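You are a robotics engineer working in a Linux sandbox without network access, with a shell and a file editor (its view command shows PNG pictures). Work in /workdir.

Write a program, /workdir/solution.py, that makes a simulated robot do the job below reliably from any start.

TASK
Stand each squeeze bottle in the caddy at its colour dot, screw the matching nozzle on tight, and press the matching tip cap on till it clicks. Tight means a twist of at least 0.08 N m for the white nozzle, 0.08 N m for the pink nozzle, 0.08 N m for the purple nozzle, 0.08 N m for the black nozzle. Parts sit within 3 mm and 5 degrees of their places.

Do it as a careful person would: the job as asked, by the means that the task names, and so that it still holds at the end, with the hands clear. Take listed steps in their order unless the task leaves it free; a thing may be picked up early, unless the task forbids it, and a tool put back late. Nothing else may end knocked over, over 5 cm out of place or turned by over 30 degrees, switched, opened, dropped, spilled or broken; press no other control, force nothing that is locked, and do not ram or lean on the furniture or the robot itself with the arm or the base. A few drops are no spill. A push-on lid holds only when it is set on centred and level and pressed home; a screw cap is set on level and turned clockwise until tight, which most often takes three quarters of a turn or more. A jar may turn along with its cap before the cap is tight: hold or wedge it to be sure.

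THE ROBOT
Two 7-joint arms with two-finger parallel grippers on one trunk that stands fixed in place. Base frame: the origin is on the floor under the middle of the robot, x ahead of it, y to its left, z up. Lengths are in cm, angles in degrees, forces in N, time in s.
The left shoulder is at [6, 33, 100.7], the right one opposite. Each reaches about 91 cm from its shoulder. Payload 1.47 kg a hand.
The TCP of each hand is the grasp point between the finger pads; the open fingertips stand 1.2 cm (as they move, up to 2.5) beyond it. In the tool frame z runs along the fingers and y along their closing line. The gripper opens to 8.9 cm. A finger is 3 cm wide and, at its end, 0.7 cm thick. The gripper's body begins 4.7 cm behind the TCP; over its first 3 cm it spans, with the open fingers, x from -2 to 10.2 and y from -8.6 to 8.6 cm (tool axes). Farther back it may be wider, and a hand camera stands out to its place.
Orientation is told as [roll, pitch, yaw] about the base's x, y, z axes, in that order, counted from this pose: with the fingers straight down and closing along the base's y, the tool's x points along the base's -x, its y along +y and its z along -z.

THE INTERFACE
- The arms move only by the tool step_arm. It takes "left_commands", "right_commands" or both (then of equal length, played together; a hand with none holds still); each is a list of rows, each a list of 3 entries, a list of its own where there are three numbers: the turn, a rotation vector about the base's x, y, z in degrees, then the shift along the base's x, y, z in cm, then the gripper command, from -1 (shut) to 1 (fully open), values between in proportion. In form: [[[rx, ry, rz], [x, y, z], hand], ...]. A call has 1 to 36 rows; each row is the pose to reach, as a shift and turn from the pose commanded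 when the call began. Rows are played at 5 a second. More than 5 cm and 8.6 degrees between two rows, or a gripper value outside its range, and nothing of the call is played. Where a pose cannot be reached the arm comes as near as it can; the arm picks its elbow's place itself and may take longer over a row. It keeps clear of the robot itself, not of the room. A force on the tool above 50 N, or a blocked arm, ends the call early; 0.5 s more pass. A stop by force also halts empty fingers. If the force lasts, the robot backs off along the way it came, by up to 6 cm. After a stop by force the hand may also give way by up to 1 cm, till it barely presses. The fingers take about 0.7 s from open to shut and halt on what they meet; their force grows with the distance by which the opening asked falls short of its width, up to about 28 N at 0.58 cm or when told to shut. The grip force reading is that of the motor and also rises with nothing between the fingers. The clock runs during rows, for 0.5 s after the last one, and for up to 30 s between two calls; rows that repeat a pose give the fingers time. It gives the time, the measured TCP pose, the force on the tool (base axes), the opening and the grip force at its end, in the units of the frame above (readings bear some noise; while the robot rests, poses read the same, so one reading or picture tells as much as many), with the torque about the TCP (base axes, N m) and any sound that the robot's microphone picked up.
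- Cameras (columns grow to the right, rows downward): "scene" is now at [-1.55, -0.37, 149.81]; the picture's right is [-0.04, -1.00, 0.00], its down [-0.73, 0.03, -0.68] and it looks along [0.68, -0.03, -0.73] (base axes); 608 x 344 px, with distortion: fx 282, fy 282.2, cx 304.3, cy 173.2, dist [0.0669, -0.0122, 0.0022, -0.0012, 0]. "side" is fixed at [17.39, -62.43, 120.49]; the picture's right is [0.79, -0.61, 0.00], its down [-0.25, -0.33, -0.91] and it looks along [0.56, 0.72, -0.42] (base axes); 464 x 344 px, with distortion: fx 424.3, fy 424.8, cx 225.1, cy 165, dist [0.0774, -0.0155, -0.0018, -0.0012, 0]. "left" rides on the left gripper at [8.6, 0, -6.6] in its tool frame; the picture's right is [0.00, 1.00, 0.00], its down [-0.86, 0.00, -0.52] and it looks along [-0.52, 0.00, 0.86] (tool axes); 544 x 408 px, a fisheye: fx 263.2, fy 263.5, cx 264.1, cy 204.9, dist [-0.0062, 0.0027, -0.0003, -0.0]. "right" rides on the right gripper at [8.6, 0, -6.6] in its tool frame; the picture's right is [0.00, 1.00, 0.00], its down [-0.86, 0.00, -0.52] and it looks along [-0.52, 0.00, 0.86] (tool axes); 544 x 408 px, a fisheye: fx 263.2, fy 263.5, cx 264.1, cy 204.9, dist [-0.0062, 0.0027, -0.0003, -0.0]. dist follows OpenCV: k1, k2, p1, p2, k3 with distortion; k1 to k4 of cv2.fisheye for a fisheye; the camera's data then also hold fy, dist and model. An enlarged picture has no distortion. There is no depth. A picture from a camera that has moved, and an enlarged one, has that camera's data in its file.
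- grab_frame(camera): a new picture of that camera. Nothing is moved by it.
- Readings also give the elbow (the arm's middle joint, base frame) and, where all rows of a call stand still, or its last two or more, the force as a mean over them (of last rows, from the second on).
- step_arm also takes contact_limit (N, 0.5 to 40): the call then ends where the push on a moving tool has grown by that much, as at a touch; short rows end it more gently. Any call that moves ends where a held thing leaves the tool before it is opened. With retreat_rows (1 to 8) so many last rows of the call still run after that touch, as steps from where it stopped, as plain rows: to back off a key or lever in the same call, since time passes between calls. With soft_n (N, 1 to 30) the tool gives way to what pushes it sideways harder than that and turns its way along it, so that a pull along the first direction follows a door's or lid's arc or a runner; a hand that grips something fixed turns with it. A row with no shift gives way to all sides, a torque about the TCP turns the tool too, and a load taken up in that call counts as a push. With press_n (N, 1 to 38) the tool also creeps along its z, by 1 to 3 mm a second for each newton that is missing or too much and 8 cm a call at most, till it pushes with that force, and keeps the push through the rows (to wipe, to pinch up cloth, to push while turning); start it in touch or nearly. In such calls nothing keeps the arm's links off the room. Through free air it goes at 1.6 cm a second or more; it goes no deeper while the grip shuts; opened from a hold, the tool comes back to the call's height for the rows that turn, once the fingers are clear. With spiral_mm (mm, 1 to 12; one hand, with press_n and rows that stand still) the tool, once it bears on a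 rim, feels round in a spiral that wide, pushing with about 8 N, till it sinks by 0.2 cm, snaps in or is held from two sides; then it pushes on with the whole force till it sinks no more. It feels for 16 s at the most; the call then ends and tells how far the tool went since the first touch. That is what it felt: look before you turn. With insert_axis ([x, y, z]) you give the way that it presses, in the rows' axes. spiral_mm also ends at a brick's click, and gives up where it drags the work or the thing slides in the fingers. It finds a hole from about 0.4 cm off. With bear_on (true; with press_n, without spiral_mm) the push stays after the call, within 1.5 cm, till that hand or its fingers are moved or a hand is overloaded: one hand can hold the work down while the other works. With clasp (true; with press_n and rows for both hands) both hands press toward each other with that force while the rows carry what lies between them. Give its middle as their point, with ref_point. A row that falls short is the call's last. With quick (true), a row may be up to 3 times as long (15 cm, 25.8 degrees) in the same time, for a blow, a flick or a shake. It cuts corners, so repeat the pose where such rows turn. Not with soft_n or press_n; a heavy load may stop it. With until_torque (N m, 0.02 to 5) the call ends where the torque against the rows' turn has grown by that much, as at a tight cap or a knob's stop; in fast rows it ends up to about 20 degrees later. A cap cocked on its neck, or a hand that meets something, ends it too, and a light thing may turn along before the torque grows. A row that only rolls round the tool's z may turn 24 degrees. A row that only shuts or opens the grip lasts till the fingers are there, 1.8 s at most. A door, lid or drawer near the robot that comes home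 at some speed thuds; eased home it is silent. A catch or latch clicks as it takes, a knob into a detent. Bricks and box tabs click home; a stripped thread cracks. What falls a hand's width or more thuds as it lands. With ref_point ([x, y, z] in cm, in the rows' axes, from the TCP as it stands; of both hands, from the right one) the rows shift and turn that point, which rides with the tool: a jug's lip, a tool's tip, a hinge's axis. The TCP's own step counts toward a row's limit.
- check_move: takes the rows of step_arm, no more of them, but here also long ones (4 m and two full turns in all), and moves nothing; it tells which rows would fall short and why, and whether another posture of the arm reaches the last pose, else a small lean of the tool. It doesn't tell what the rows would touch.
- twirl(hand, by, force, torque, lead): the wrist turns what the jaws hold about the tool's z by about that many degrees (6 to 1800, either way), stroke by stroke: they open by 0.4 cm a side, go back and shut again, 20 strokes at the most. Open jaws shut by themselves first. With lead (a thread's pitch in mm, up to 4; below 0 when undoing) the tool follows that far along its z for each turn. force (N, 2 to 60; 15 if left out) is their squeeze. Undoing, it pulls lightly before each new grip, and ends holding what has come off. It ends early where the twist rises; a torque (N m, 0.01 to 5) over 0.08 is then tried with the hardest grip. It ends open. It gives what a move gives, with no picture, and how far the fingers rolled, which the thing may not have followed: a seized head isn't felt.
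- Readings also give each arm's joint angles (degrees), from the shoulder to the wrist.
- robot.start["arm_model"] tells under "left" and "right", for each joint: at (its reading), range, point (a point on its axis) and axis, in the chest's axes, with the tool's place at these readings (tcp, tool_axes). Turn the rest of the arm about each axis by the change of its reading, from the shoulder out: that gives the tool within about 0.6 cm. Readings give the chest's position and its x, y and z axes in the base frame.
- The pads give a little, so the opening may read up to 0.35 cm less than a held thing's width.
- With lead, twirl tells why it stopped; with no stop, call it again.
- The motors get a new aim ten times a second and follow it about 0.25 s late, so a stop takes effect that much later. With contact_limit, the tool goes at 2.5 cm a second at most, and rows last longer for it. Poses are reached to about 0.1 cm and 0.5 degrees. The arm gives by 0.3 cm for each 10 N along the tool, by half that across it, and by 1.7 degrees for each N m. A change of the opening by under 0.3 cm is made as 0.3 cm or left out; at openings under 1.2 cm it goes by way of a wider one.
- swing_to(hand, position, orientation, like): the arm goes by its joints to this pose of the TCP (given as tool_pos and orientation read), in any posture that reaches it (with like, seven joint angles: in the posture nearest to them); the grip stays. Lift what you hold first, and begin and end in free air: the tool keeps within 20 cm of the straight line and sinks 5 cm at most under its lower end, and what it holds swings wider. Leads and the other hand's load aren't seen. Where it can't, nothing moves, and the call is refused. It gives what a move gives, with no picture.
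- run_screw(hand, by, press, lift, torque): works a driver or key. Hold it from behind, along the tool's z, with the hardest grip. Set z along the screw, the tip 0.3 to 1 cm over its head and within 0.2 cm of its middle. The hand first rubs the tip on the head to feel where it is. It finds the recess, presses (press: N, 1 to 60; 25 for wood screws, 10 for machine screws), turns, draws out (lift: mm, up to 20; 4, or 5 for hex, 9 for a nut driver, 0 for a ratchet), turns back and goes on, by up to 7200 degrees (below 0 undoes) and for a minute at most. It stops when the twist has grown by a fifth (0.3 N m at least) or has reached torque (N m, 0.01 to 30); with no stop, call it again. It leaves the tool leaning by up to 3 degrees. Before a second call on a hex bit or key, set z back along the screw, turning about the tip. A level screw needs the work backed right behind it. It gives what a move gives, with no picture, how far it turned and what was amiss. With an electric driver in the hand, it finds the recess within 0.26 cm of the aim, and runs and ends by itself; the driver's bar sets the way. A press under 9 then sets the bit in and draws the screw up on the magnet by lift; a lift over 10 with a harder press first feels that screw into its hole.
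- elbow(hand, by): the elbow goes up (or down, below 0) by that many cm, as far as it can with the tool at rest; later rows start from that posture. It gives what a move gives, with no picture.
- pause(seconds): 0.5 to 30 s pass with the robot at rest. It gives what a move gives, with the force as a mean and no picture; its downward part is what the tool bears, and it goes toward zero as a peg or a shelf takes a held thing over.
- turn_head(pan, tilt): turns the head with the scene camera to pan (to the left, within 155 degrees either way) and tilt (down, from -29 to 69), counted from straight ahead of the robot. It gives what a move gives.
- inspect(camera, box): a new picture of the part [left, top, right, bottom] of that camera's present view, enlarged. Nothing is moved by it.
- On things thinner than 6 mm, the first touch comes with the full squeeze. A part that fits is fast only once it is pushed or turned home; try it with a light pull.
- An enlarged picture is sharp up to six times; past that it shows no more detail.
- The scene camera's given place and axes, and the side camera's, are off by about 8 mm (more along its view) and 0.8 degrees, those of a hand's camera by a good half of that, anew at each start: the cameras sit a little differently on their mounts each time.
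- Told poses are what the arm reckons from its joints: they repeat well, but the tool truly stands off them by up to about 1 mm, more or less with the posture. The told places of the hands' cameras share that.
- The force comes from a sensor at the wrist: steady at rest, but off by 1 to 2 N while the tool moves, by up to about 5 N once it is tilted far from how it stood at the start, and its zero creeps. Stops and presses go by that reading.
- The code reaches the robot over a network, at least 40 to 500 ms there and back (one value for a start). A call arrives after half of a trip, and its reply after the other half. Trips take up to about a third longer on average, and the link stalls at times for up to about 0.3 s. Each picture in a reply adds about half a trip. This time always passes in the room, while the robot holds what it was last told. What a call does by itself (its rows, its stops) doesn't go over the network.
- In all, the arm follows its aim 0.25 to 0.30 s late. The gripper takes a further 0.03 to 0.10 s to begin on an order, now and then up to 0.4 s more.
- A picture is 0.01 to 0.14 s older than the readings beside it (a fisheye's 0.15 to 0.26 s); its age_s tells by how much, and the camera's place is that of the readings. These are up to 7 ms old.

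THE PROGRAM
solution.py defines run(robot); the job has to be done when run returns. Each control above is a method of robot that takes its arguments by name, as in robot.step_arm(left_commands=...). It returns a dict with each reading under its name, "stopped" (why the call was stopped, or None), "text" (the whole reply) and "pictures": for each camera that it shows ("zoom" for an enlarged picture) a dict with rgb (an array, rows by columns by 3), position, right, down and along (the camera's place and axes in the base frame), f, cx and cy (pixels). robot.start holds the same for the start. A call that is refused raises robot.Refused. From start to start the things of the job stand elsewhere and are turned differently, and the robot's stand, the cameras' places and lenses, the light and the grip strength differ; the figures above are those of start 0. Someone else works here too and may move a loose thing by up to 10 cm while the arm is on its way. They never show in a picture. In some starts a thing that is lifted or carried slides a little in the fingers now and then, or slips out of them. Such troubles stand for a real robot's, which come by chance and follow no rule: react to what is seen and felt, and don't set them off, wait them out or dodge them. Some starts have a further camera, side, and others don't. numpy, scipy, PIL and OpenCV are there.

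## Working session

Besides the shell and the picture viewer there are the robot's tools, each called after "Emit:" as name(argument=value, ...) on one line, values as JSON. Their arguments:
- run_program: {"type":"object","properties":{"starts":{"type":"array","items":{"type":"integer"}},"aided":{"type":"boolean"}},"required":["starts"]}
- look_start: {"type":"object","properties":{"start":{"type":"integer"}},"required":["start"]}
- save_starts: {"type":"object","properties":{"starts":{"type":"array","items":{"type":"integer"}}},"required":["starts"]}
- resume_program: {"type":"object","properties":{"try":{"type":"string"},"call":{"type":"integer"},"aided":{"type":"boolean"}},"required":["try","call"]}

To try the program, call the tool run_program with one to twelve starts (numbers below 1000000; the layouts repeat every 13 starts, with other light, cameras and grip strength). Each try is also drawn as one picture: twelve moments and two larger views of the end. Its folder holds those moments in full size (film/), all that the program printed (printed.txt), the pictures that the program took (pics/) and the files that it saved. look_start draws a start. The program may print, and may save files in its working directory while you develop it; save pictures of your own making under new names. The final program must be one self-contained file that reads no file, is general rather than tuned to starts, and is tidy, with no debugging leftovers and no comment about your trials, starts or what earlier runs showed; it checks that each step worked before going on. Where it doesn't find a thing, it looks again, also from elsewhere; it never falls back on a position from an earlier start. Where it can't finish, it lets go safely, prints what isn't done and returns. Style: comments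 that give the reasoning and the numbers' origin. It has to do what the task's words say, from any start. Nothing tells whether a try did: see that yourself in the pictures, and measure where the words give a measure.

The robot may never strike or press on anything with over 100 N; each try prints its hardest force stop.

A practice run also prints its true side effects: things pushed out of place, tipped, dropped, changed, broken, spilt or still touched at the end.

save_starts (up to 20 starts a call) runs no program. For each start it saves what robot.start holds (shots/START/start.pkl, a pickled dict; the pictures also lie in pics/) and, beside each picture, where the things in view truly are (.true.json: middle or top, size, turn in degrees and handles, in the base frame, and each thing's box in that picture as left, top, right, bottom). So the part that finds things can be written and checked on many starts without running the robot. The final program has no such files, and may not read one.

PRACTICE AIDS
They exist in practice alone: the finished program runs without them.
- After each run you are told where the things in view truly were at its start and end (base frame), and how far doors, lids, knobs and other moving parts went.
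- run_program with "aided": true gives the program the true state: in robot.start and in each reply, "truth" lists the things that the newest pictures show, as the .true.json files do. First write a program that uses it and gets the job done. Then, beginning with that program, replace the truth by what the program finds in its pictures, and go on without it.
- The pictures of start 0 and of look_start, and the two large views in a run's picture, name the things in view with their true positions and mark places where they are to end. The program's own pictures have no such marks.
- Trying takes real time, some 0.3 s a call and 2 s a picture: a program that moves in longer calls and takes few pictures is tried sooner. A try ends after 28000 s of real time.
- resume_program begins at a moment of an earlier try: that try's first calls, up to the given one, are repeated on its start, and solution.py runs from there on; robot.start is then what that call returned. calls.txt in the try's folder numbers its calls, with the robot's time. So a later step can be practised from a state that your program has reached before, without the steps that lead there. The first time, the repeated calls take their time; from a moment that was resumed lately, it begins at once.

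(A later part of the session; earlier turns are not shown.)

```bash
cd /workdir && cat src/f_move.py
```

```text
# ---------------------------------------------------------------- planning motions

class Room:
    """How near an arm comes to things, with its jaws at some opening and perhaps a part (kind, pose in the tool
    frame) in them."""

    def __init__(self, kin, blocks, opening, held=None, other=None):
        self.kin, self.blocks, self.other = kin, np.array(blocks), other
        self.hand = hand_balls(opening)
        if held is not None:
            kind, at = held
            r = kind.radius * 1.1
            axis = apply(at, np.linspace(r * 0.7, kind.length - r * 0.4, 4)[:, None] * UP)
            self.hand = np.vstack([self.hand, np.column_stack([axis, np.full(4, r)])])

    def gap(self, centres, radii):
        gap = clearance(centres, radii, self.blocks)
        if self.other is not None:
            apart = np.linalg.norm(centres[..., None, :] - self.other[0], axis=-1) - self.other[1]
            gap = np.minimum(gap, (apart.min(-1) - radii).min(-1) - 2)
        return gap

    def hand_gap(self, T):
        return self.gap(apply(T, self.hand[:, :3]), self.hand[:, 3])

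    def arm_gap(self, q):
        return self.gap(*self.kin.balls(q)[:2]) - 1.8       # the links' sizes and the counter's place are known only roughly

    def whole_gap(self, q):
        _, _, R, tcp = self.kin.balls(q)
        hand = np.einsum("nij,mj->nmi", R, self.hand[:, :3]) + tcp[:, None]
        return np.minimum(self.arm_gap(q), self.gap(hand, self.hand[:, 3]))

    def strain(self, q):
        """A posture's cost: near a joint's limit, near things, with the elbow nearly straight or swung far out."""
        q = np.atleast_2d(q)
        return (1.5 * (20 - self.kin.slack(q)).clip(0) + 8 * (4 - self.arm_gap(q)).clip(0) + (50 - q[:, 3]).clip(0)
                + 0.1 * np.abs(q[:, 2]))

    def through(self, q, poses):
        """The highest strain on straight moves from posture q through these poses; infinite if they cannot be made."""
        passed = [q]
        for T in poses:
            passed.append(self.kin.follow(passed[-1], T))
            if passed[-1] is None:
                return math.inf
        passed = np.array(passed)
        return self.strain(passed).max() if self.arm_gap(passed).min() > 0 else math.inf

    def stances(self, poses):
        """(cost, posture) pairs at the first pose from which straight moves lead through the others."""
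        if min(self.hand_gap(T) for T in poses) < 0 or not len(self.kin.postures(poses[-1])):
            return []
        q, found = self.kin.postures(poses[0]), []
        q = q[self.arm_gap(q) > 0] if len(q) else q
        q = q[np.argsort(self.strain(q))] if len(q) else q
        for _ in range(12):
            if len(q):
                found.append((self.through(q[0], poses[1:]), q[0]))
                q = q[np.abs(q - q[0]).max(1) > 18]
        return sorted((f for f in found if f[0] < math.inf), key=lambda f: f[0])

    def along(self, start, poses, stances):
        """Postures from `start` to one of the stances that keep the tool on these poses: the shortest way through
        all postures of all the poses, so that the elbow and the wrist may change sides on the way."""
        layers = [start[None]]
        ends = np.minimum(self.whole_gap(np.array([start, stances[0][1]])) - 0.1, 0.7)
        for T in poses:
            margin = min([0.7] + [e for e, P in zip(ends, (poses[0], poses[-1])) if math.dist(T[:3, 3], P[:3, 3]) < 5])
            for nearer in range(0, 13, 2):          # some turns of the tool are in reach only nearer to the robot
                q = self.kin.postures(shifted(T, [-nearer, 0, 0]))
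                if len(q) > 3:
                    break
            if not len(q) or self.hand_gap(shifted(T, [-nearer, 0, 0])) < margin:
                return None
            layers.append(q[self.arm_gap(q) > min(margin, 0.3)])
        layers.append(np.array([q for _, q in stances]))
        nodes, layer = np.vstack(layers), np.repeat(range(len(layers)), [len(q) for q in layers])
        a, b = spatial.cKDTree(nodes).query_pairs(24, p=np.inf, output_type="ndarray").T
        keep = np.abs(layer[a] - layer[b]) < 2
        a, b, toll = a[keep], b[keep], 1 + self.strain(nodes) / 25
        lengths = (np.linalg.norm(nodes[a] - nodes[b], axis=1) + 0.01) * (toll[a] + toll[b]) / 2
        graph = sparse.csr_matrix((lengths, (a, b)), shape=(len(nodes),) * 2)
        far, previous = sparse.csgraph.dijkstra(graph, directed=False, indices=0, return_predecessors=True)
        total = far[-len(stances):] + 8 * np.array([cost for cost, _ in stances])
        if not np.isfinite(total.min()):
            return None
        way = [len(nodes) - len(stances) + total.argmin()]
        while way[-1]:
            way.append(previous[way[-1]])
        return nodes[way[::-1]]

    def hops(self, way, stray):
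        """Cut a way into swings that are clear, and short enough for the tool to stray little from a straight line."""
        gaps, hops, i = self.whole_gap(way), [], 0
        while i < len(way) - 1:
            for j in range(len(way) - 1, i, -1):
                if np.abs(way[j] - way[i]).max() < 45:
                    q = np.linspace(way[i], way[j], 12)
                    tcp = self.kin.links(q)[3]
                    off = tcp - np.linspace(tcp[0], tcp[-1], 12)
                    straight = np.linalg.norm(off, axis=1).max() < stray and off[:, 2].min() > -2
                    if straight and self.whole_gap(q).min() > min(1.5 if j > i + 1 else 0.3, gaps[i] - 0.15, gaps[j] - 0.15):
                        break
            else:
                return None
            hops.append(way[j])
            i = j
        return hops

    def route(self, start, goal, stances, carrying):
        """Swings from posture `start` to a stance at the pose `goal`. A part is carried as low as can be, so that it
        does not fall far if it slips."""
        here = self.kin.tool_pose(start)
        x, y, z, w = Rotation.from_matrix(goal[:3, :3] @ here[:3, :3].T).as_quat()
        twist = wrap(2 * math.degrees(math.atan2(z, w)))
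        level = turned(goal, -twist * UP, goal[:3, 3])
        size = max(math.dist(here[:3, 3], goal[:3, 3]) / 3, np.linalg.norm(rotvec(level[:3, :3] @ here[:3, :3].T)) / 10)
        # The tool may swing round the upright either way, and while, before or after it tilts and travels.
        for (rise, back), timing, turn in itertools.product(((0, 0), (3, 0), (6, 0), (4, 6), (10, 3), (16, 6), (24, 6)), (0, 1, -1),
                                                            (twist, twist - math.copysign(360, twist))):
            shares = np.linspace(0, 1, int(max(size, abs(turn) / 12) * (1 + abs(timing))) + 2)
            poses = [between(here, level, np.clip((1 + abs(timing)) * s - (timing > 0), 0, 1)) for s in shares]
            poses = [turned(T, UP * turn * np.clip((1 + abs(timing)) * s - (timing < 0), 0, 1), T[:3, 3]) for T, s in zip(poses, shares)]
            lifts, aside = np.linspace(0, 1, rise // 3 + 1)[:-1], np.array([-back, 0, rise])
            poses = ([shifted(here, aside * s) for s in lifts] + [shifted(T, aside) for T in poses]
                     + [shifted(goal, aside * s) for s in lifts[::-1]])
            way = self.along(start, poses, stances)
            hops = None if way is None else self.hops(way, 2.5 if carrying else 7)
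            if hops is not None:
                return hops
        # Failing that: rise and draw back, swing the joints straight over, and come down again.
        for (rise, back), (_, q) in itertools.product(((0, 0), (6, 4), (12, 8), (20, 12), (28, 16)), stances):
            legs = [[start], [q]]
            for leg, s in itertools.product(legs, (0.25, 0.5, 0.75, 1)):
                further = self.kin.follow(leg[-1], shifted(self.kin.tool_pose(leg[0]), [-back * s, 0, rise * s]))
                leg += [further] if further is not None and rise else []
            way = np.array([*legs[0], *np.linspace(legs[0][-1], legs[1][-1], 30)[1:-1], *legs[1][::-1]])
            hops = self.hops(way, 7) if self.whole_gap(way)[3:-3].min() > 1.5 else None
            if hops is not None:
                return hops
        return None


# ---------------------------------------------------------------- grasps

HOVER = 6.0             # over a part, high enough for the open fingers to clear it and the camera to see it
ABOVE = 4.0             # over its place, where the held part clears the pocket, the neck or the tip by 1.5 cm or more
STROKE_OPENING = 3.5    # the jaws between two turns of a nozzle, nearly 0.5 cm clear of it on either side
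STAND_BACK = 10.0       # from there, the camera sees that place beyond the fingertips

# Along a part's axis: the middle of what the pads grip, and how low the fingers may reach and still clear the caddy,
# the bottle's shoulder or the nozzle's skirt when the part is in place.
GRIP_AT = {BOTTLE: (4.5, 3.5), NOZZLE: (0.72, -0.45), CAP: (0.75, -0.35)}
# How high each part's base ends over the base of the one under it (for a nozzle: when set on, before it is turned).
SEAT = {BOTTLE: 0.0, NOZZLE: 7.2, CAP: 2.38}


def pinch(kind, foot, az, lean):
    """The tool at an upright part, the fingers' lower corner at the height of `foot` and just past the axis."""
    R = tool_axes(az, lean)
    return pose(R, foot + heading(az) * min(0.3, 0.06 * lean - 1.5) - R @ [-1.5, 0, tip_reach(2 * kind.radius)])


def straddle(kind, T, opening, lean, roll, reverse):
    """The tool at a lying part, the fingertips just off the table; None if the pads would hold too little of it."""
    base, az = T[:3, 3], azimuth(T[:3, 2])
    axis, tip = heading(az), tip_reach(2 * kind.radius)
    R, down = rot(axis * roll) @ tool_axes(az + 180 * reverse, lean), rot(axis * roll) @ -UP
    corners = np.array([(x, y * (opening / 2 + 0.35), tip - 0.36) for x in (-1.21, 1.21) for y in (-1, 1)]) @ R.T
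    floor = TABLE + 0.36 + (0.8 if kind is BOTTLE else 0.14)
    tcp = base + down * (floor - base[2] - corners[:, 2].min()) / down[2]
    s = np.arange(-6, 6, 0.05)
    x, _, z = ((base + s[:, None] * axis - tcp) @ R).T
    padded = s[(np.abs(x) < 1.4) & (z < tip - 0.3) & (z > tip - 3.2)]
    if len(padded) * 0.05 < 1.5:
        return None
    middle, low = GRIP_AT[kind]
    return pose(R, tcp + axis * max(middle - padded.mean(), low + 0.36 - (corners @ axis).min()))


def grasps(kind, T):
    """Ways to take a part that rests at T, as (cost, tool pose, opening, direct). A direct one leaves the tool
    leaning, with its camera on top, when the part is upright; any other serves to move the part on the table."""
    found = []
    for extra, spare in ((0, 1.4), (12, 0.7)):
        opening = 2 * kind.radius + spare
        if tilt_of(T) != 90:
            square = kind is BOTTLE
            for az in azimuth(T[:3, 0]) + np.arange(0, 360, 90) if square else range(-105, 106, 15):
                for lean, low in itertools.product((0, 25, 38, 48, 58, 68), (3.5, 4.4) if square else (0.02,)):
                    cost = extra + 0.4 * abs(lean - 48) + 8 * (low > 4) + 0.05 * abs(wrap(az))
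                    found.append((cost, pinch(kind, np.r_[T[:2, 3], TABLE + low], az, lean), opening, lean > 30 and not tilt_of(T)))
        else:
            for lean, roll, reverse in itertools.product((-30, -20, -12, 0, 15, 30, 45), (0, -8, 8, -16, 16), (0, 1)):
                tool = straddle(kind, T, opening, lean, roll, reverse) if kind is not BOTTLE or not roll else None
                if tool is not None:
                    cost = extra + 2.5 * abs(roll) + (1.0 if kind is CAP else 0.15) * abs(lean)
                    found.append((cost, tool, opening, lean <= 0 and not reverse))
    return sorted(found, key=lambda g: g[0])


def pinched(kind, tool, T):
    """The pose in the tool frame of the part at T, once the pads have brought it to the middle and square to them."""
    at = np.linalg.inv(tool) @ T
    axis = unit(at[:3, 2] * [1, 0, 1])
    R = np.column_stack([np.cross([0, 1, 0], axis), [0, 1, 0], axis])
    return pose(R, apply(at, kind.middle) * [1, 0, 1] - R @ kind.middle)


def effort(q, stances):
    """The cost of the best stance, counting the joints' travel from posture q."""
    return min(cost + 0.06 * np.linalg.norm(stance - q) for cost, stance in stances)


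def approach(tool):
    """The poses on the way to setting a part down: standing back to look, above the place, and at it."""
    back = shifted(tool, UP * 1.5 - tool[:3, 2] * STAND_BACK)
    above = shifted(tool, UP * ABOVE)
    return [back, between(back, above, 0.5), above, tool]


class Planner:
    """Chooses the arm, the grasp and the postures for a part's way from the table to its place."""

    def __init__(self, scene, kins):
        self.scene, self.kins = scene, kins

    def goal(self, kind, colour):
        """The part's pose in its place."""
        under = self.scene.built[colour][-1][1] if kind.level else self.scene.seat(colour)
        return pose(self.scene.caddy[:3, :3], under[:3, 3] + UP * SEAT[kind])

    def placings(self, hand, kind, colour, grip):
        """For a part held at `grip` (its pose in the tool frame): pairs of its pose in its place and the stances for that."""
        goal, found = self.goal(kind, colour), []
        room = Room(self.kins[hand], self.scene.blocks(without=colour), 2 * kind.radius + 0.8)
        tool = goal @ np.linalg.inv(grip)
        square = azimuth(goal[:3, 1]) - azimuth(np.cross(UP, tool[:3, 1]))
        for az in (0, -90, 90) if kind is BOTTLE else range(-75, 76, 15):
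            at = turned(goal, UP * (round(square / 90) * 90 + az if kind is BOTTLE else square + az), goal[:3, 3])
            stances = room.stances(approach(at @ np.linalg.inv(grip)))
            if stances:
                found.append((at, [(cost + 0.15 * abs(az), q) for cost, q in stances]))
        return found

    def picking(self, hand, tool, opening, blocks):
        return Room(self.kins[hand], blocks, opening).stances([shifted(tool, UP * HOVER), shifted(tool, UP * 2), tool])

    def direct(self, kind, colour, T, blocks, at_work):
        """The cheapest (cost, hand, tool pose, opening, stances) for taking the part at T straight to its place."""
        best, placed = (math.inf,), {}
        for cost, tool, opening, direct in grasps(kind, T):
            for hand in self.kins if direct and cost < best[0] else ():
                stances = self.picking(hand, tool, opening, blocks)
                if stances:
                    grip = pinched(kind, tool, T)
                    key = hand, round(grip[2, 2], 2)
                    if key not in placed:
                        placed[key] = self.placings(hand, kind, colour, grip)
                    if placed[key]:
                        onward = [stance for _, ways in placed[key] for stance in ways]
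                        stances = sorted(((own + effort(q, onward), q) for own, q in stances), key=lambda stance: stance[0])
                        total = cost + stances[0][0] + 8 * (hand != at_work)
                        best = min(best, (total, hand, tool, opening, stances), key=lambda plan: plan[0])
        return best

    def clearings(self, kind, blocks):
        """Free places on the table for a part, best first: in the middle of both arms' reach, and with room around."""
        scene = self.scene
        x, y = np.meshgrid(np.arange(scene.front + 7, 68, 1.5), np.arange(-24, min(scene.left - 8, 24), 1.5))
        spots = np.column_stack([x.ravel(), y.ravel(), np.full(x.size, TABLE + 0.5)])
        around = [b for b in blocks if b[6] > TABLE + 0.5]
        free = clearance(spots[:, None], np.array([kind.length / 2]), around)
        cost = 0.25 * np.hypot(spots[:, 0] - 60, spots[:, 1] - scene.caddy[1, 3] / 3) - free.clip(max=5)
        chosen = []
        for i in np.argsort(cost):
            if free[i] > 1.5 and len(chosen) < 5 and all(math.dist(spots[i], other) > 5 for other in chosen):
                chosen.append(spots[i])
        return chosen

    def detour(self, kind, colour, T, blocks):
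        """For a part with no direct way: (hand, tool pose, opening, stances, a pose on the table that has one)."""
        picks = []
        for cost, tool, opening, _ in grasps(kind, T):
            for hand in self.kins if len(picks) < 30 else ():
                stances = self.picking(hand, tool, opening, blocks)
                picks += [(cost + stance[0], hand, tool, opening, stances) for stance in stances[:1]]
        picks.sort(key=lambda pick: pick[0])
        tilt = 90 if tilt_of(T) else 0
        turns = [0, 35, -35, 70, -70, 180] if tilt else [0, -25, 25, 45] if kind is BOTTLE else [0]
        for spot, az in itertools.product(self.clearings(kind, blocks) if picks else (), turns):
            rest = kind.resting(spot, az, tilt)
            if self.direct(kind, colour, rest, blocks, None)[0] < 100:
                for _, hand, tool, opening, stances in picks[:8]:
                    if self.settings(hand, kind, rest, pinched(kind, tool, T), blocks):
                        return hand, tool, opening, stances, rest
        return None

    def settings(self, hand, kind, rest, grip, blocks):
        """Tool poses, each with its stances, that put a held part down at `rest`, or as near over it as the fingers allow."""
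        for lift in (0, 0.4, 1, 1.6):
            step = 180 if tilt_of(rest) else 90 if kind is BOTTLE else 30
            tools = [shifted(rest @ pose(rot(UP * a), np.zeros(3)) @ np.linalg.inv(grip), UP * lift) for a in range(0, 360, step)]
            found = [(tool, stances) for tool in tools if (stances := self.picking(hand, tool, 2 * kind.radius + 0.8, blocks))]
            if found:
                return found
        return []

    def strokes(self, colour, foot, at_work):
        """The best (hand, lean, azimuth, sweep, stances) for turning a nozzle clockwise, stroke by stroke."""
        best, blocks = (math.inf,), self.scene.blocks(without=colour)
        options = [(0.8 * (70 - sweep) + 0.5 * abs(lean - 48) + 8 * (hand != at_work), hand, lean, az, sweep) for hand in self.kins
                   for lean in (36, 48, 60) for az in range(-45, 91, 15) for sweep in (70, 55, 40, 25)]
        for cost, hand, lean, az, sweep in sorted(options):
            if cost < best[0]:
                poses = [pinch(NOZZLE, foot, az - a, lean) for a in np.linspace(0, sweep, 6)]
                stances = Room(self.kins[hand], blocks, STROKE_OPENING).stances([shifted(poses[0], UP * HOVER), *poses])
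                if stances and cost + stances[0][0] < best[0]:
                    best = (cost + stances[0][0], hand, lean, az, sweep, stances)
        return best[1:]
```

```bash
cd /workdir && cat src/g_hand.py src/h_job.py
```

```text
# ---------------------------------------------------------------- an arm with its hand and camera

# The hand camera as it is meant to be mounted: its right, down and along axes and its place, in the tool frame.
MOUNT = pose(np.array([[0, 1, 0], [-0.8557, 0, -0.5174], [-0.5174, 0, 0.8557]]).T, [8.6, 0, -6.6])
# Openings, and the boxes of the camera's picture that show the fingers at them.
FINGER_BOXES = {FULL_OPEN: [(80, 235, 200, 355), (335, 235, 455, 355)], 5.0: [(165, 215, 365, 355)], 1.5: [(204, 215, 324, 335)]}


def apart(A, B):
    """How far two poses differ: centimetres and degrees."""
    return math.dist(A[:3, 3], B[:3, 3]), np.linalg.norm(rotvec(A[:3, :3] @ B[:3, :3].T))


class Arm:
    def __init__(self, robot, hand):
        self.robot, self.hand = robot, hand
        self.kin = Kinematics(robot.start, hand)
        self.lens = robot.start["pictures"][hand]
        self.mount = None           # the camera's true pose in the tool frame
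        self.opening = FULL_OPEN    # as ordered
        self.held = None            # the kind of part in the jaws, and its pose in the tool frame
        self.read(robot.start)

    def read(self, reply, aim=None):
        def get(name):
            return np.array(reply[f"{self.hand}_{name}"])

        self.T = pose(Rotation.from_euler("xyz", get("orientation"), degrees=True).as_matrix() @ DOWN, get("tool_pos"))
        self.q, self.width, self.torque = get("joint angles"), float(get("grip_width")), get("wrist_torque")
        self.force = get("mean force" if f"{self.hand}_mean force" in reply else "contact_force")
        self.stopped, self.text = reply["stopped"], reply["text"]
        # Rows count from the pose last ordered. A stop resets that; else the arm ends within a millimetre of it, by
        # chance on either side, so only a little of the difference is taken up.
        self.aim = self.T if aim is None or self.stopped else between(aim, self.T, 0.25)
        if self.held is not None and self.width < 1.5 * self.held[0].radius:
            kind, self.held = self.held[0], None
            raise Trouble(f"the {kind.name} is no longer between the fingers")

    def play(self, poses, **options):
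        rows = [[rotvec(T[:3, :3] @ self.aim[:3, :3].T).tolist(), (T[:3, 3] - self.aim[:3, 3]).tolist(), self.opening / FULL_OPEN * 2 - 1]
                for T in poses]
        try:
            self.read(self.robot.step_arm(**{f"{self.hand}_commands": rows}, **options), poses[-1])
        except self.robot.Refused as refusal:
            raise Trouble(f"the {self.hand} arm refuses a move: {refusal}") from None
        if self.stopped is not None and (not options or "blocked" in self.stopped):
            raise Trouble(f"the {self.hand} arm was stopped: {self.stopped}")

    def jaws(self, opening):
        self.opening = opening
        self.play([self.aim])

    def line(self, T, step=1.5, **options):
        """A straight move. It ends with two rows at rest, since a picture is up to 0.26 s older than its readings."""
        shift, turn = apart(self.aim, T)
        n = min(34, max(1, math.ceil(max(shift / step, turn / 6))))
        self.play([between(self.aim, T, min(1, i / n)) for i in range(1, n + 3)], **options)

    def reach(self, T):
        for _ in range(3):
            self.line(T)
            shift, turn = apart(self.T, T)
            if shift < 0.2 and turn < 1:
                return
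        if shift > 0.4 or turn > 2.5:
            raise Trouble(f"the {self.hand} hand stays {shift:.1f} cm and {turn:.0f} degrees short of its aim")

    def touches(self, T, step):
        """Go toward T, but stop at a touch; 3.5 N is just over what the force reading is off by in motion."""
        self.line(T, step, contact_limit=3.5)
        return self.stopped is not None

    def swing(self, q, splits=2):
        T = self.kin.tool_pose(q)
        with warnings.catch_warnings():
            warnings.simplefilter("ignore")         # a level tool has many equal sets of angles; any will do
            angles = Rotation.from_matrix(T[:3, :3] @ DOWN).as_euler("xyz", degrees=True)
        try:
            self.read(self.robot.swing_to(hand=self.hand, position=T[:3, 3].tolist(), orientation=angles.tolist(), like=q.tolist()), T)
        except self.robot.Refused:
            if not splits:
                raise Trouble(f"the {self.hand} arm refuses a swing") from None
            self.swing((self.q + q) / 2, splits - 1)
            self.swing(q, splits - 1)
        if self.stopped is not None:
            raise Trouble(f"the {self.hand} arm was stopped on its way")

    def screens(self):
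        return [(self.T, finger_shape(self.width) + knuckles(self.width))]

    def zoom(self, box, camera):
        return View(self.robot.inspect(camera=self.hand, box=[int(b) for b in box])["pictures"]["zoom"], camera)

    def look(self, point, radius):
        """An enlarged picture of what lies within `radius` of the point. A box under 92 pixels shows no more detail."""
        camera, lens = self.T @ self.mount, self.lens
        x, y, z = apply(np.linalg.inv(camera), point)
        middle = [lens["cx"], lens["cy"]] + lens["f"] * math.atan2(math.hypot(x, y), z) * unit(np.array([x, y]))
        half = np.clip(lens["f"] * math.atan2(radius, math.hypot(x, y, z)), 46, 190)
        middle = middle.clip(half, np.array(lens["rgb"].shape[1::-1]) - half)
        return self.zoom([*(middle - half), *(middle + half)], camera)

    def calibrate(self):
        """The camera sits up to 1 cm off its told place; find it from how it sees the fingers at three openings."""
        views = []
        for opening, boxes in FINGER_BOXES.items():
            self.jaws(opening)
            self.line(self.aim)
            views += [(self.zoom(box, MOUNT), self.width) for box in boxes]
        T = np.eye(4)
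        for shift, turn in ((1.3, 0), (0.4, 1.2), (0.1, 0.5)):
            sights = [(view, finger_shape(w), [(T, [cuboid((-2, 2), (-8, 8), (-9, tip_reach(w) - 3.05))])]) for view, w in views]
            T, score = fit(T, sights, np.eye(3) * shift, np.eye(3) * turn if turn else ())
        if score < 0.4:
            raise Trouble(f"the {self.hand} camera does not show the fingers clearly")
        self.mount = np.linalg.inv(T) @ MOUNT

    def grip(self, kind, T):
        """Shut the jaws on the part at T. The pads bring it to the middle, and square to themselves."""
        self.jaws(0)
        if abs(self.width - 2 * kind.radius) > 0.25:
            width = self.width
            self.jaws(2 * kind.radius + 1.4)
            raise Trouble(f"the jaws shut to {width:.2f} cm, which is not a {kind.name}'s width")
        self.held = kind, pinched(kind, self.T, T)

    def release(self):
        if self.held is not None:
            kind, self.held = self.held[0], None
            self.jaws(2 * kind.radius + 0.8)

    def review_grip(self):
        """See how the part sits between the pads, where it may have slid or swung. Returns how far it has moved."""
        kind, grip = self.held
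        T, (x, y, z) = self.T @ grip, self.T[:3, :3].T
        view = self.look(apply(T, kind.middle), 0.6 * kind.length + 1)
        T, _ = fit(T, [(view, kind.shape, self.screens())], [x * 0.6, z * 0.6], [y * 12], UP * GRIP_AT[kind][0])
        self.held = kind, np.linalg.inv(self.T) @ T
        return apart(grip, self.held[1])

    def twist(self, point):
        """The torque on the tool about the upright through that point."""
        return self.torque[2] + np.cross(self.T[:3, 3] - point, self.force)[2] / 100


# ---------------------------------------------------------------- the job

TRIES = 6               # for each part
PITCH = 0.3             # of the nozzles' thread
RUN_DOWN = 0.75         # how far a nozzle sinks from being set on to being tight: two and a half turns
TIGHT = 0.18            # N m: the 0.08 asked for, and five times the torque reading's noise
# How far over its seat a part first meets the rim of the pocket, the neck or the tip; and how far over it it may stop.
ENTRY = {BOTTLE: (2.3, 0.4), NOZZLE: (0.4, 0.25), CAP: (1.15, 0.45)}


class Job:
    def __init__(self, robot):
        self.arms = {hand: Arm(robot, hand) for hand in ("left", "right")}
        self.arm = None             # the one at work; the other is parked
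        self.scene = Scene()
        self.planner = Planner(self.scene, {hand: arm.kin for hand, arm in self.arms.items()})
        self.wood = None            # the table's colour
        self.known = {}             # (kind, colour): the pose of a loose nozzle or cap
        self.tight = set()

    # -------- getting about

    def room(self, blocks=None):
        arm, = (arm for arm in self.arms.values() if arm is not self.arm)
        centres, radii, _, _ = arm.kin.balls(arm.q)
        hand = hand_balls(arm.width)
        other = np.vstack([centres[0], apply(arm.T, hand[:, :3])]), np.r_[radii, hand[:, 3]]
        return Room(self.arm.kin, self.scene.blocks() if blocks is None else blocks, self.arm.width, self.arm.held, other)

    def go(self, goal, stances=None, blocks=None):
        """Bring the tool to `goal`. A swing may end in another posture than the one asked for: then plan anew."""
        arm, room = self.arm, self.room(blocks)
        stances = stances or room.stances([goal])
        for _ in range(4):
            hops = room.route(arm.q, goal, stances, arm.held is not None) if stances else None
            if hops is None:
                break
            for q in hops:
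                arm.swing(q)
                if np.abs(arm.q - q).max() > 15:
                    break
            else:
                return arm.reach(goal)
        raise Trouble(f"the {arm.hand} arm finds no clear way")

    def park(self):
        side = 1 if self.arm.hand == "left" else -1
        self.go(pose(tool_axes(20 * side, 15), [33, 48 * side, 110]))

    def overlook(self, x, y, lean):
        """Hold the camera 42 cm over the table."""
        R = tool_axes(0, lean)
        self.go(pose(R, [x, y, TABLE + 42] - R @ MOUNT[:3, 3]))

    def use(self, hand):
        if self.arms[hand] is not self.arm:
            self.park()
            self.arm = self.arms[hand]
        if self.arm.mount is None:
            self.overlook(60, 0, 55)        # with the bright table behind the dark fingers
            self.arm.calibrate()
        return self.arm

    # -------- looking

    def survey(self, aside):
        """Look at the whole table, from a little aside if something was missed before."""
        scene, arm = self.scene, self.use(self.arm.hand)
        y = 8 if scene.left is None else scene.left - 26
        self.overlook(59, y + aside, 22)
        arm.jaws(FULL_OPEN)
        view = arm.look([62, y, TABLE], 40)
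        middle = view.project([(x, y + across, TABLE) for x in range(54, 73) for across in range(-12, 13)])
        self.wood = np.median(sample(view.smooth, middle[None])[0], axis=0)
        scene.update(view, self.wood, grown(silhouette(view, *arm.screens()[0]), 3))
        self.known = {(kind, colour): T for (kind, colour), T in self.known.items() if match(view, scene.masks[colour], T, kind) > 0.3}

    def colour_mask(self, view, colour):
        """Close-ups are exposed differently, so judge by the wood that they show themselves."""
        wood = tints(view.smooth, self.wood)["wood"]
        return tints(view.smooth, np.median(view.smooth[wood], axis=0) if wood.mean() > 0.15 else self.wood)[colour]

    def find(self, kind, colour):
        """The pose of a loose part, or None; the hand is where the survey was taken."""
        def examine(spot):
            view = self.arm.look(spot, 5)
            return recognise(view, self.colour_mask(view, colour), kind, spot, self.scene.standing())

        if kind is BOTTLE:
            return self.scene.bottles.get(colour)
        if (kind, colour) not in self.known:
            T = self.scene.best(kind, colour, examine, 0.64)
            if T is not None:
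                self.known[kind, colour] = T
        return self.known.get((kind, colour))

    def close_look(self, kind, colour, T):
        """The pose of a loose part from the hand just over it."""
        spot = apply(T, kind.middle)
        view = self.arm.look(spot, 0.6 * kind.length + 1.5)
        screens = self.arm.screens() + self.scene.standing()
        turns = [UP * 10] if kind is BOTTLE or tilt_of(T) == 90 else []
        T, edges = fit(T, [(view, kind.shape, screens)], FLAT * 0.8, turns, kind.middle)
        if edges < 0.35:
            raise Trouble(f"the {colour} {kind.name} is not where it was")
        return T

    def sight(self, level, colour):
        """A close-up of the caddy (level -1) or of a part in it, as `fit` takes it."""
        arm, scene = self.arm, self.scene
        screens = arm.screens() + ([(arm.T @ arm.held[1], arm.held[0].shape)] if arm.held else [])
        if level < 0:
            return arm.look(scene.seat(colour)[:3, 3] + UP * 2, 8), CADDY_MARKS, screens + scene.standing()
        kind, T = scene.built[colour][level]
        screens += [part for part in scene.standing() if part[0] is not T] + [(scene.caddy, CADDY_BODY)]
        return arm.look(apply(T, UP * kind.length * 0.7), 0.4 * kind.length + 1.8), kind.shape, screens

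    def locate(self, level, colour, sights, rise=0.06):
        """Correct the pose of the caddy (level -1) or of a part in it."""
        scene = self.scene
        kind, T = scene.built[colour][level] if level >= 0 else (None, scene.caddy)
        found, edges = fit(T, sights, [*FLAT * 0.6, UP * rise], [UP * (5 if kind else 1)] if level < 1 else [])
        if edges < 0.3:
            raise Trouble(f"the {colour} {kind.name if kind else 'pocket'} is not seen in its place")
        if kind:
            scene.built[colour][level] = kind, found
        else:
            scene.caddy = found

    # -------- moving parts

    def pick(self, kind, colour, T, hand, tool, opening, stances):
        arm = self.use(hand)
        self.known.pop((kind, colour), None)
        arm.jaws(opening)
        self.go(shifted(tool, UP * HOVER), stances)
        seen = self.close_look(kind, colour, T)
        tool = seen @ np.linalg.inv(T) @ tool
        arm.reach(shifted(tool, UP * HOVER))
        try:
            if arm.touches(tool, 0.4):
                raise Trouble(f"the fingers touched something on their way down to the {colour} {kind.name}")
            arm.grip(kind, seen)
            self.scene.take(colour, apply(T, kind.middle))
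            arm.line(shifted(tool, UP * 3))
        except Trouble:
            arm.jaws(opening)
            arm.line(shifted(tool, UP * HOVER))
            raise

    def put_down(self, kind, rests):
        """Set the held part on the table, at the first of these poses that can be reached."""
        arm = self.arm
        for rest in rests:
            ways = self.planner.settings(arm.hand, kind, rest, arm.held[1], self.scene.blocks())
            if ways:
                tool, stances = min(ways, key=lambda way: effort(arm.q, way[1]))
                self.go(shifted(tool, UP * HOVER), stances)
                arm.line(shifted(tool, UP * 1.5))
                arm.touches(shifted(tool, -UP * 0.2), 0.15)
                arm.release()
                return arm.line(shifted(tool, UP * HOVER))
        raise Trouble(f"there is no place to put the {kind.name} down")

    def place(self, kind, colour):
        """Carry the held part to its place and lower it till it sits; a cap is then pressed home."""
        arm, (entry, play) = self.arm, ENTRY[kind]

        def tool_at(goal):
            """The tool's pose with the part in its place as now known, turned as the goal is."""
            now = self.planner.goal(kind, colour)
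            turn = wrap(azimuth(now[:3, 0]) - azimuth(goal[:3, 0]), 90) if kind is BOTTLE else 0
            return pose(rot(UP * turn) @ goal[:3, :3], now[:3, 3]) @ np.linalg.inv(arm.held[1])

        for _ in range(5):
            ways = self.planner.placings(arm.hand, kind, colour, arm.held[1])
            if not ways:
                raise Trouble(f"the {colour} {kind.name} cannot reach its place as it is held")
            goal, stances = min(ways, key=lambda way: effort(arm.q, way[1]))
            self.go(approach(tool_at(goal))[0], stances)
            if arm.review_grip()[1] > 5:
                continue
            sights = [self.sight(kind.level - 1, colour)]
            self.locate(kind.level - 1, colour, sights)
            back, _, above, _ = approach(tool_at(goal))
            arm.reach(above)
            arm.review_grip()
            self.locate(kind.level - 1, colour, sights + [self.sight(kind.level - 1, colour)])
            tool = tool_at(goal)
            arm.reach(shifted(tool, UP * (entry + 0.6)))
            arm.touches(shifted(tool, -UP * 0.6), 0.15)
            if arm.T[2, 3] - tool[2, 3] < play and (kind is not CAP or self.press_home()):
                self.scene.built[colour].append((kind, tool @ arm.held[1]))
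                arm.release()
                arm.line(above)
                arm.line(back)
                return self.locate(kind.level, colour, [self.sight(kind.level, colour)])
            arm.line(above)
            arm.line(back)
        raise Trouble(f"the {colour} {kind.name} does not go into its place")

    def press_home(self):
        """Press on in steps of about 3 N till the cap clicks, which takes some 10 N."""
        arm, touch = self.arm, self.arm.force[2]
        for _ in range(12):
            if "snap" in arm.text or arm.force[2] - touch > 24:
                break
            arm.line(shifted(arm.aim, -UP * 0.3))
        return "snap" in arm.text

    def screw(self, colour):
        """Turn the nozzle clockwise, stroke by stroke, till it is tight. The square pocket keeps the bottle still."""
        built = self.scene.built[colour]
        foot = built[0][1][:3, 3] + UP * (SEAT[NOZZLE] - RUN_DOWN + 0.15)
        plan = self.planner.strokes(colour, foot, self.arm.hand)
        if not plan:
            raise Trouble(f"there is no room to turn the {colour} nozzle")
        hand, lean, az, sweep, stances = plan
        arm = self.use(hand)
        arm.jaws(STROKE_OPENING)
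        self.go(shifted(pinch(NOZZLE, foot, az, lean), UP * HOVER), stances)
        self.locate(1, colour, [self.sight(1, colour)])
        foot[:2] = built[1][1][:2, 3]
        start = pinch(NOZZLE, foot, az, lean)
        arm.reach(shifted(start, UP * HOVER))
        try:
            if arm.touches(start, 0.4):
                raise Trouble(f"the fingers touched something on their way down to the {colour} nozzle")
            total, twist = self.run_down(colour, start, foot, sweep)
        finally:
            arm.release()
            arm.line(shifted(arm.aim, UP * HOVER))
        built[1] = NOZZLE, pose(built[1][1][:3, :3], foot - UP * 0.15)
        self.locate(1, colour, [self.sight(1, colour)])
        print(f"{colour} nozzle: turned by {total:.0f} degrees, to a twist of {twist:.2f} N m")
        self.tight.add(colour)

    def run_down(self, colour, start, foot, sweep):
        """Strokes from the pose `start` about the upright through `foot`; returns their sum and the twist reached."""
        def at(angle):
            return shifted(turned(start, -UP * angle, foot), -UP * PITCH * angle / 360)

        arm, total, met = self.arm, 0.0, False
        room = self.room(self.scene.blocks(without=colour))
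        for _ in range(round(1600 / sweep)):
            if room.through(arm.q, [at(a) for a in np.linspace(0, sweep, 6)]) == math.inf:
                raise Trouble("the elbow has wandered, so that a stroke would not be clear")
            free = arm.twist(foot)
            arm.grip(NOZZLE, self.scene.built[colour][1][1])
            if met:
                # A stop by torque lets the arm go slack, so the twist is measured at rest; it grows 0.03 N m a degree.
                for angle in np.arange(2, 24, 2):
                    arm.play([at(angle)])
                    if arm.twist(foot) - free > TIGHT + 0.03:
                        break
            else:
                # Slowly near the end, since a stop takes effect a quarter of a second late.
                rows = math.ceil(sweep / (6 if total < 700 else 3))
                arm.play([at(sweep * (i + 1) / rows) for i in range(rows)], until_torque=0.2)
            angle, twist, met = apart(arm.T, start)[1], arm.twist(foot), arm.stopped is not None
            total += angle
            arm.release()
            twist -= arm.twist(foot)
            if twist > TIGHT:
                return total, twist
            met = met or twist > TIGHT / 2
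            arm.play([at(a) for a in np.linspace(angle, 0, 2 + int(angle / 8))[1:]])
        raise Trouble(f"the nozzle does not come tight in {total:.0f} degrees")

    # -------- the order of the work

    def due(self, kind, colour):
        """Whether this part is the next that its bottle lacks."""
        count = len(self.scene.built[colour])
        if kind is NOZZLE:
            return count in (1, 2) and colour not in self.tight
        return count == kind.level and (kind is BOTTLE or colour in self.tight)

    def choose(self, kind, colours):
        """The part that is easiest to take, which makes room round the others: (colour, pose, pick, halfway pose)."""
        poses = {colour: self.find(kind, colour) for colour in colours}
        poses = {colour: T for colour, T in poses.items() if T is not None}
        blocks = {colour: self.scene.blocks(near=apply(T, kind.middle)) for colour, T in poses.items()}
        plans = {colour: self.planner.direct(kind, colour, T, blocks[colour], self.arm.hand) for colour, T in poses.items()}
        for colour in sorted(plans, key=lambda colour: plans[colour][0]):
            if plans[colour][0] < math.inf:
                return colour, poses[colour], plans[colour][1:], None
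            plan = self.planner.detour(kind, colour, poses[colour], blocks[colour])
            if plan:
                return colour, poses[colour], plan[:4], plan[4]
        raise Trouble(f"no {' or '.join(colours)} {kind.name} is {'within reach' if poses else 'in sight'}")

    def fit_all(self, kind):
        tries, misses = dict.fromkeys(COLOURS, 0), 0
        while colours := [colour for colour in COLOURS if self.due(kind, colour) and tries[colour] < TRIES]:
            begun = [colour for colour in colours if len(self.scene.built[colour]) > kind.level]
            try:
                if begun:
                    colours = begun[:1]
                    self.screw(begun[0])
                    continue
                self.survey((0, 9, -9)[misses % 3])
                colour, T, plan, halfway = self.choose(kind, colours)
                colours = [colour]
                self.pick(kind, colour, T, *plan)
                if halfway is None:
                    self.place(kind, colour)
                else:
                    self.put_down(kind, [halfway])
                print(f"{colour} {kind.name}: {'in place' if halfway is None else 'moved to where it can be taken'}")
            except Trouble as trouble:
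                print(f"trouble: {trouble}")
                misses += 1
                self.let_go()
            finally:
                tries.update({colour: tries[colour] + 1 for colour in colours})

    def let_go(self):
        """Put down what the hand holds, on a free part of the table."""
        arm = self.arm
        if arm.held is not None:
            kind, grip = arm.held
            spots = self.planner.clearings(kind, self.scene.blocks())
            tilts = (0, 90) if grip[2, 2] < -0.5 else (90, 0)
            self.put_down(kind, [kind.resting(spot, az, tilt) for tilt in tilts for spot in spots for az in ((0, 45, -45, 90, -90, 180) if tilt else (0,))])

    def work(self):
        self.arm = self.arms["left"]
        self.use("right")
        for kind in (BOTTLE, NOZZLE, CAP):
            self.fit_all(kind)

    def report(self):
        for colour, parts in self.scene.built.items():
            steps = {"bottle stood in the caddy": len(parts) > 0, "nozzle screwed tight": colour in self.tight, "tip cap pressed on": len(parts) > 2}
            undone = [step for step, done in steps.items() if not done]
            print(f"{colour}: NOT DONE: {', '.join(undone)}" if undone else f"{colour}: done")


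def run(robot):
    job = Job(robot)
    for step in (job.work, job.let_go, job.park):
        try:
            step()
        except (Trouble, robot.Refused) as trouble:
            print(f"giving up: {trouble}")
    job.report()
```

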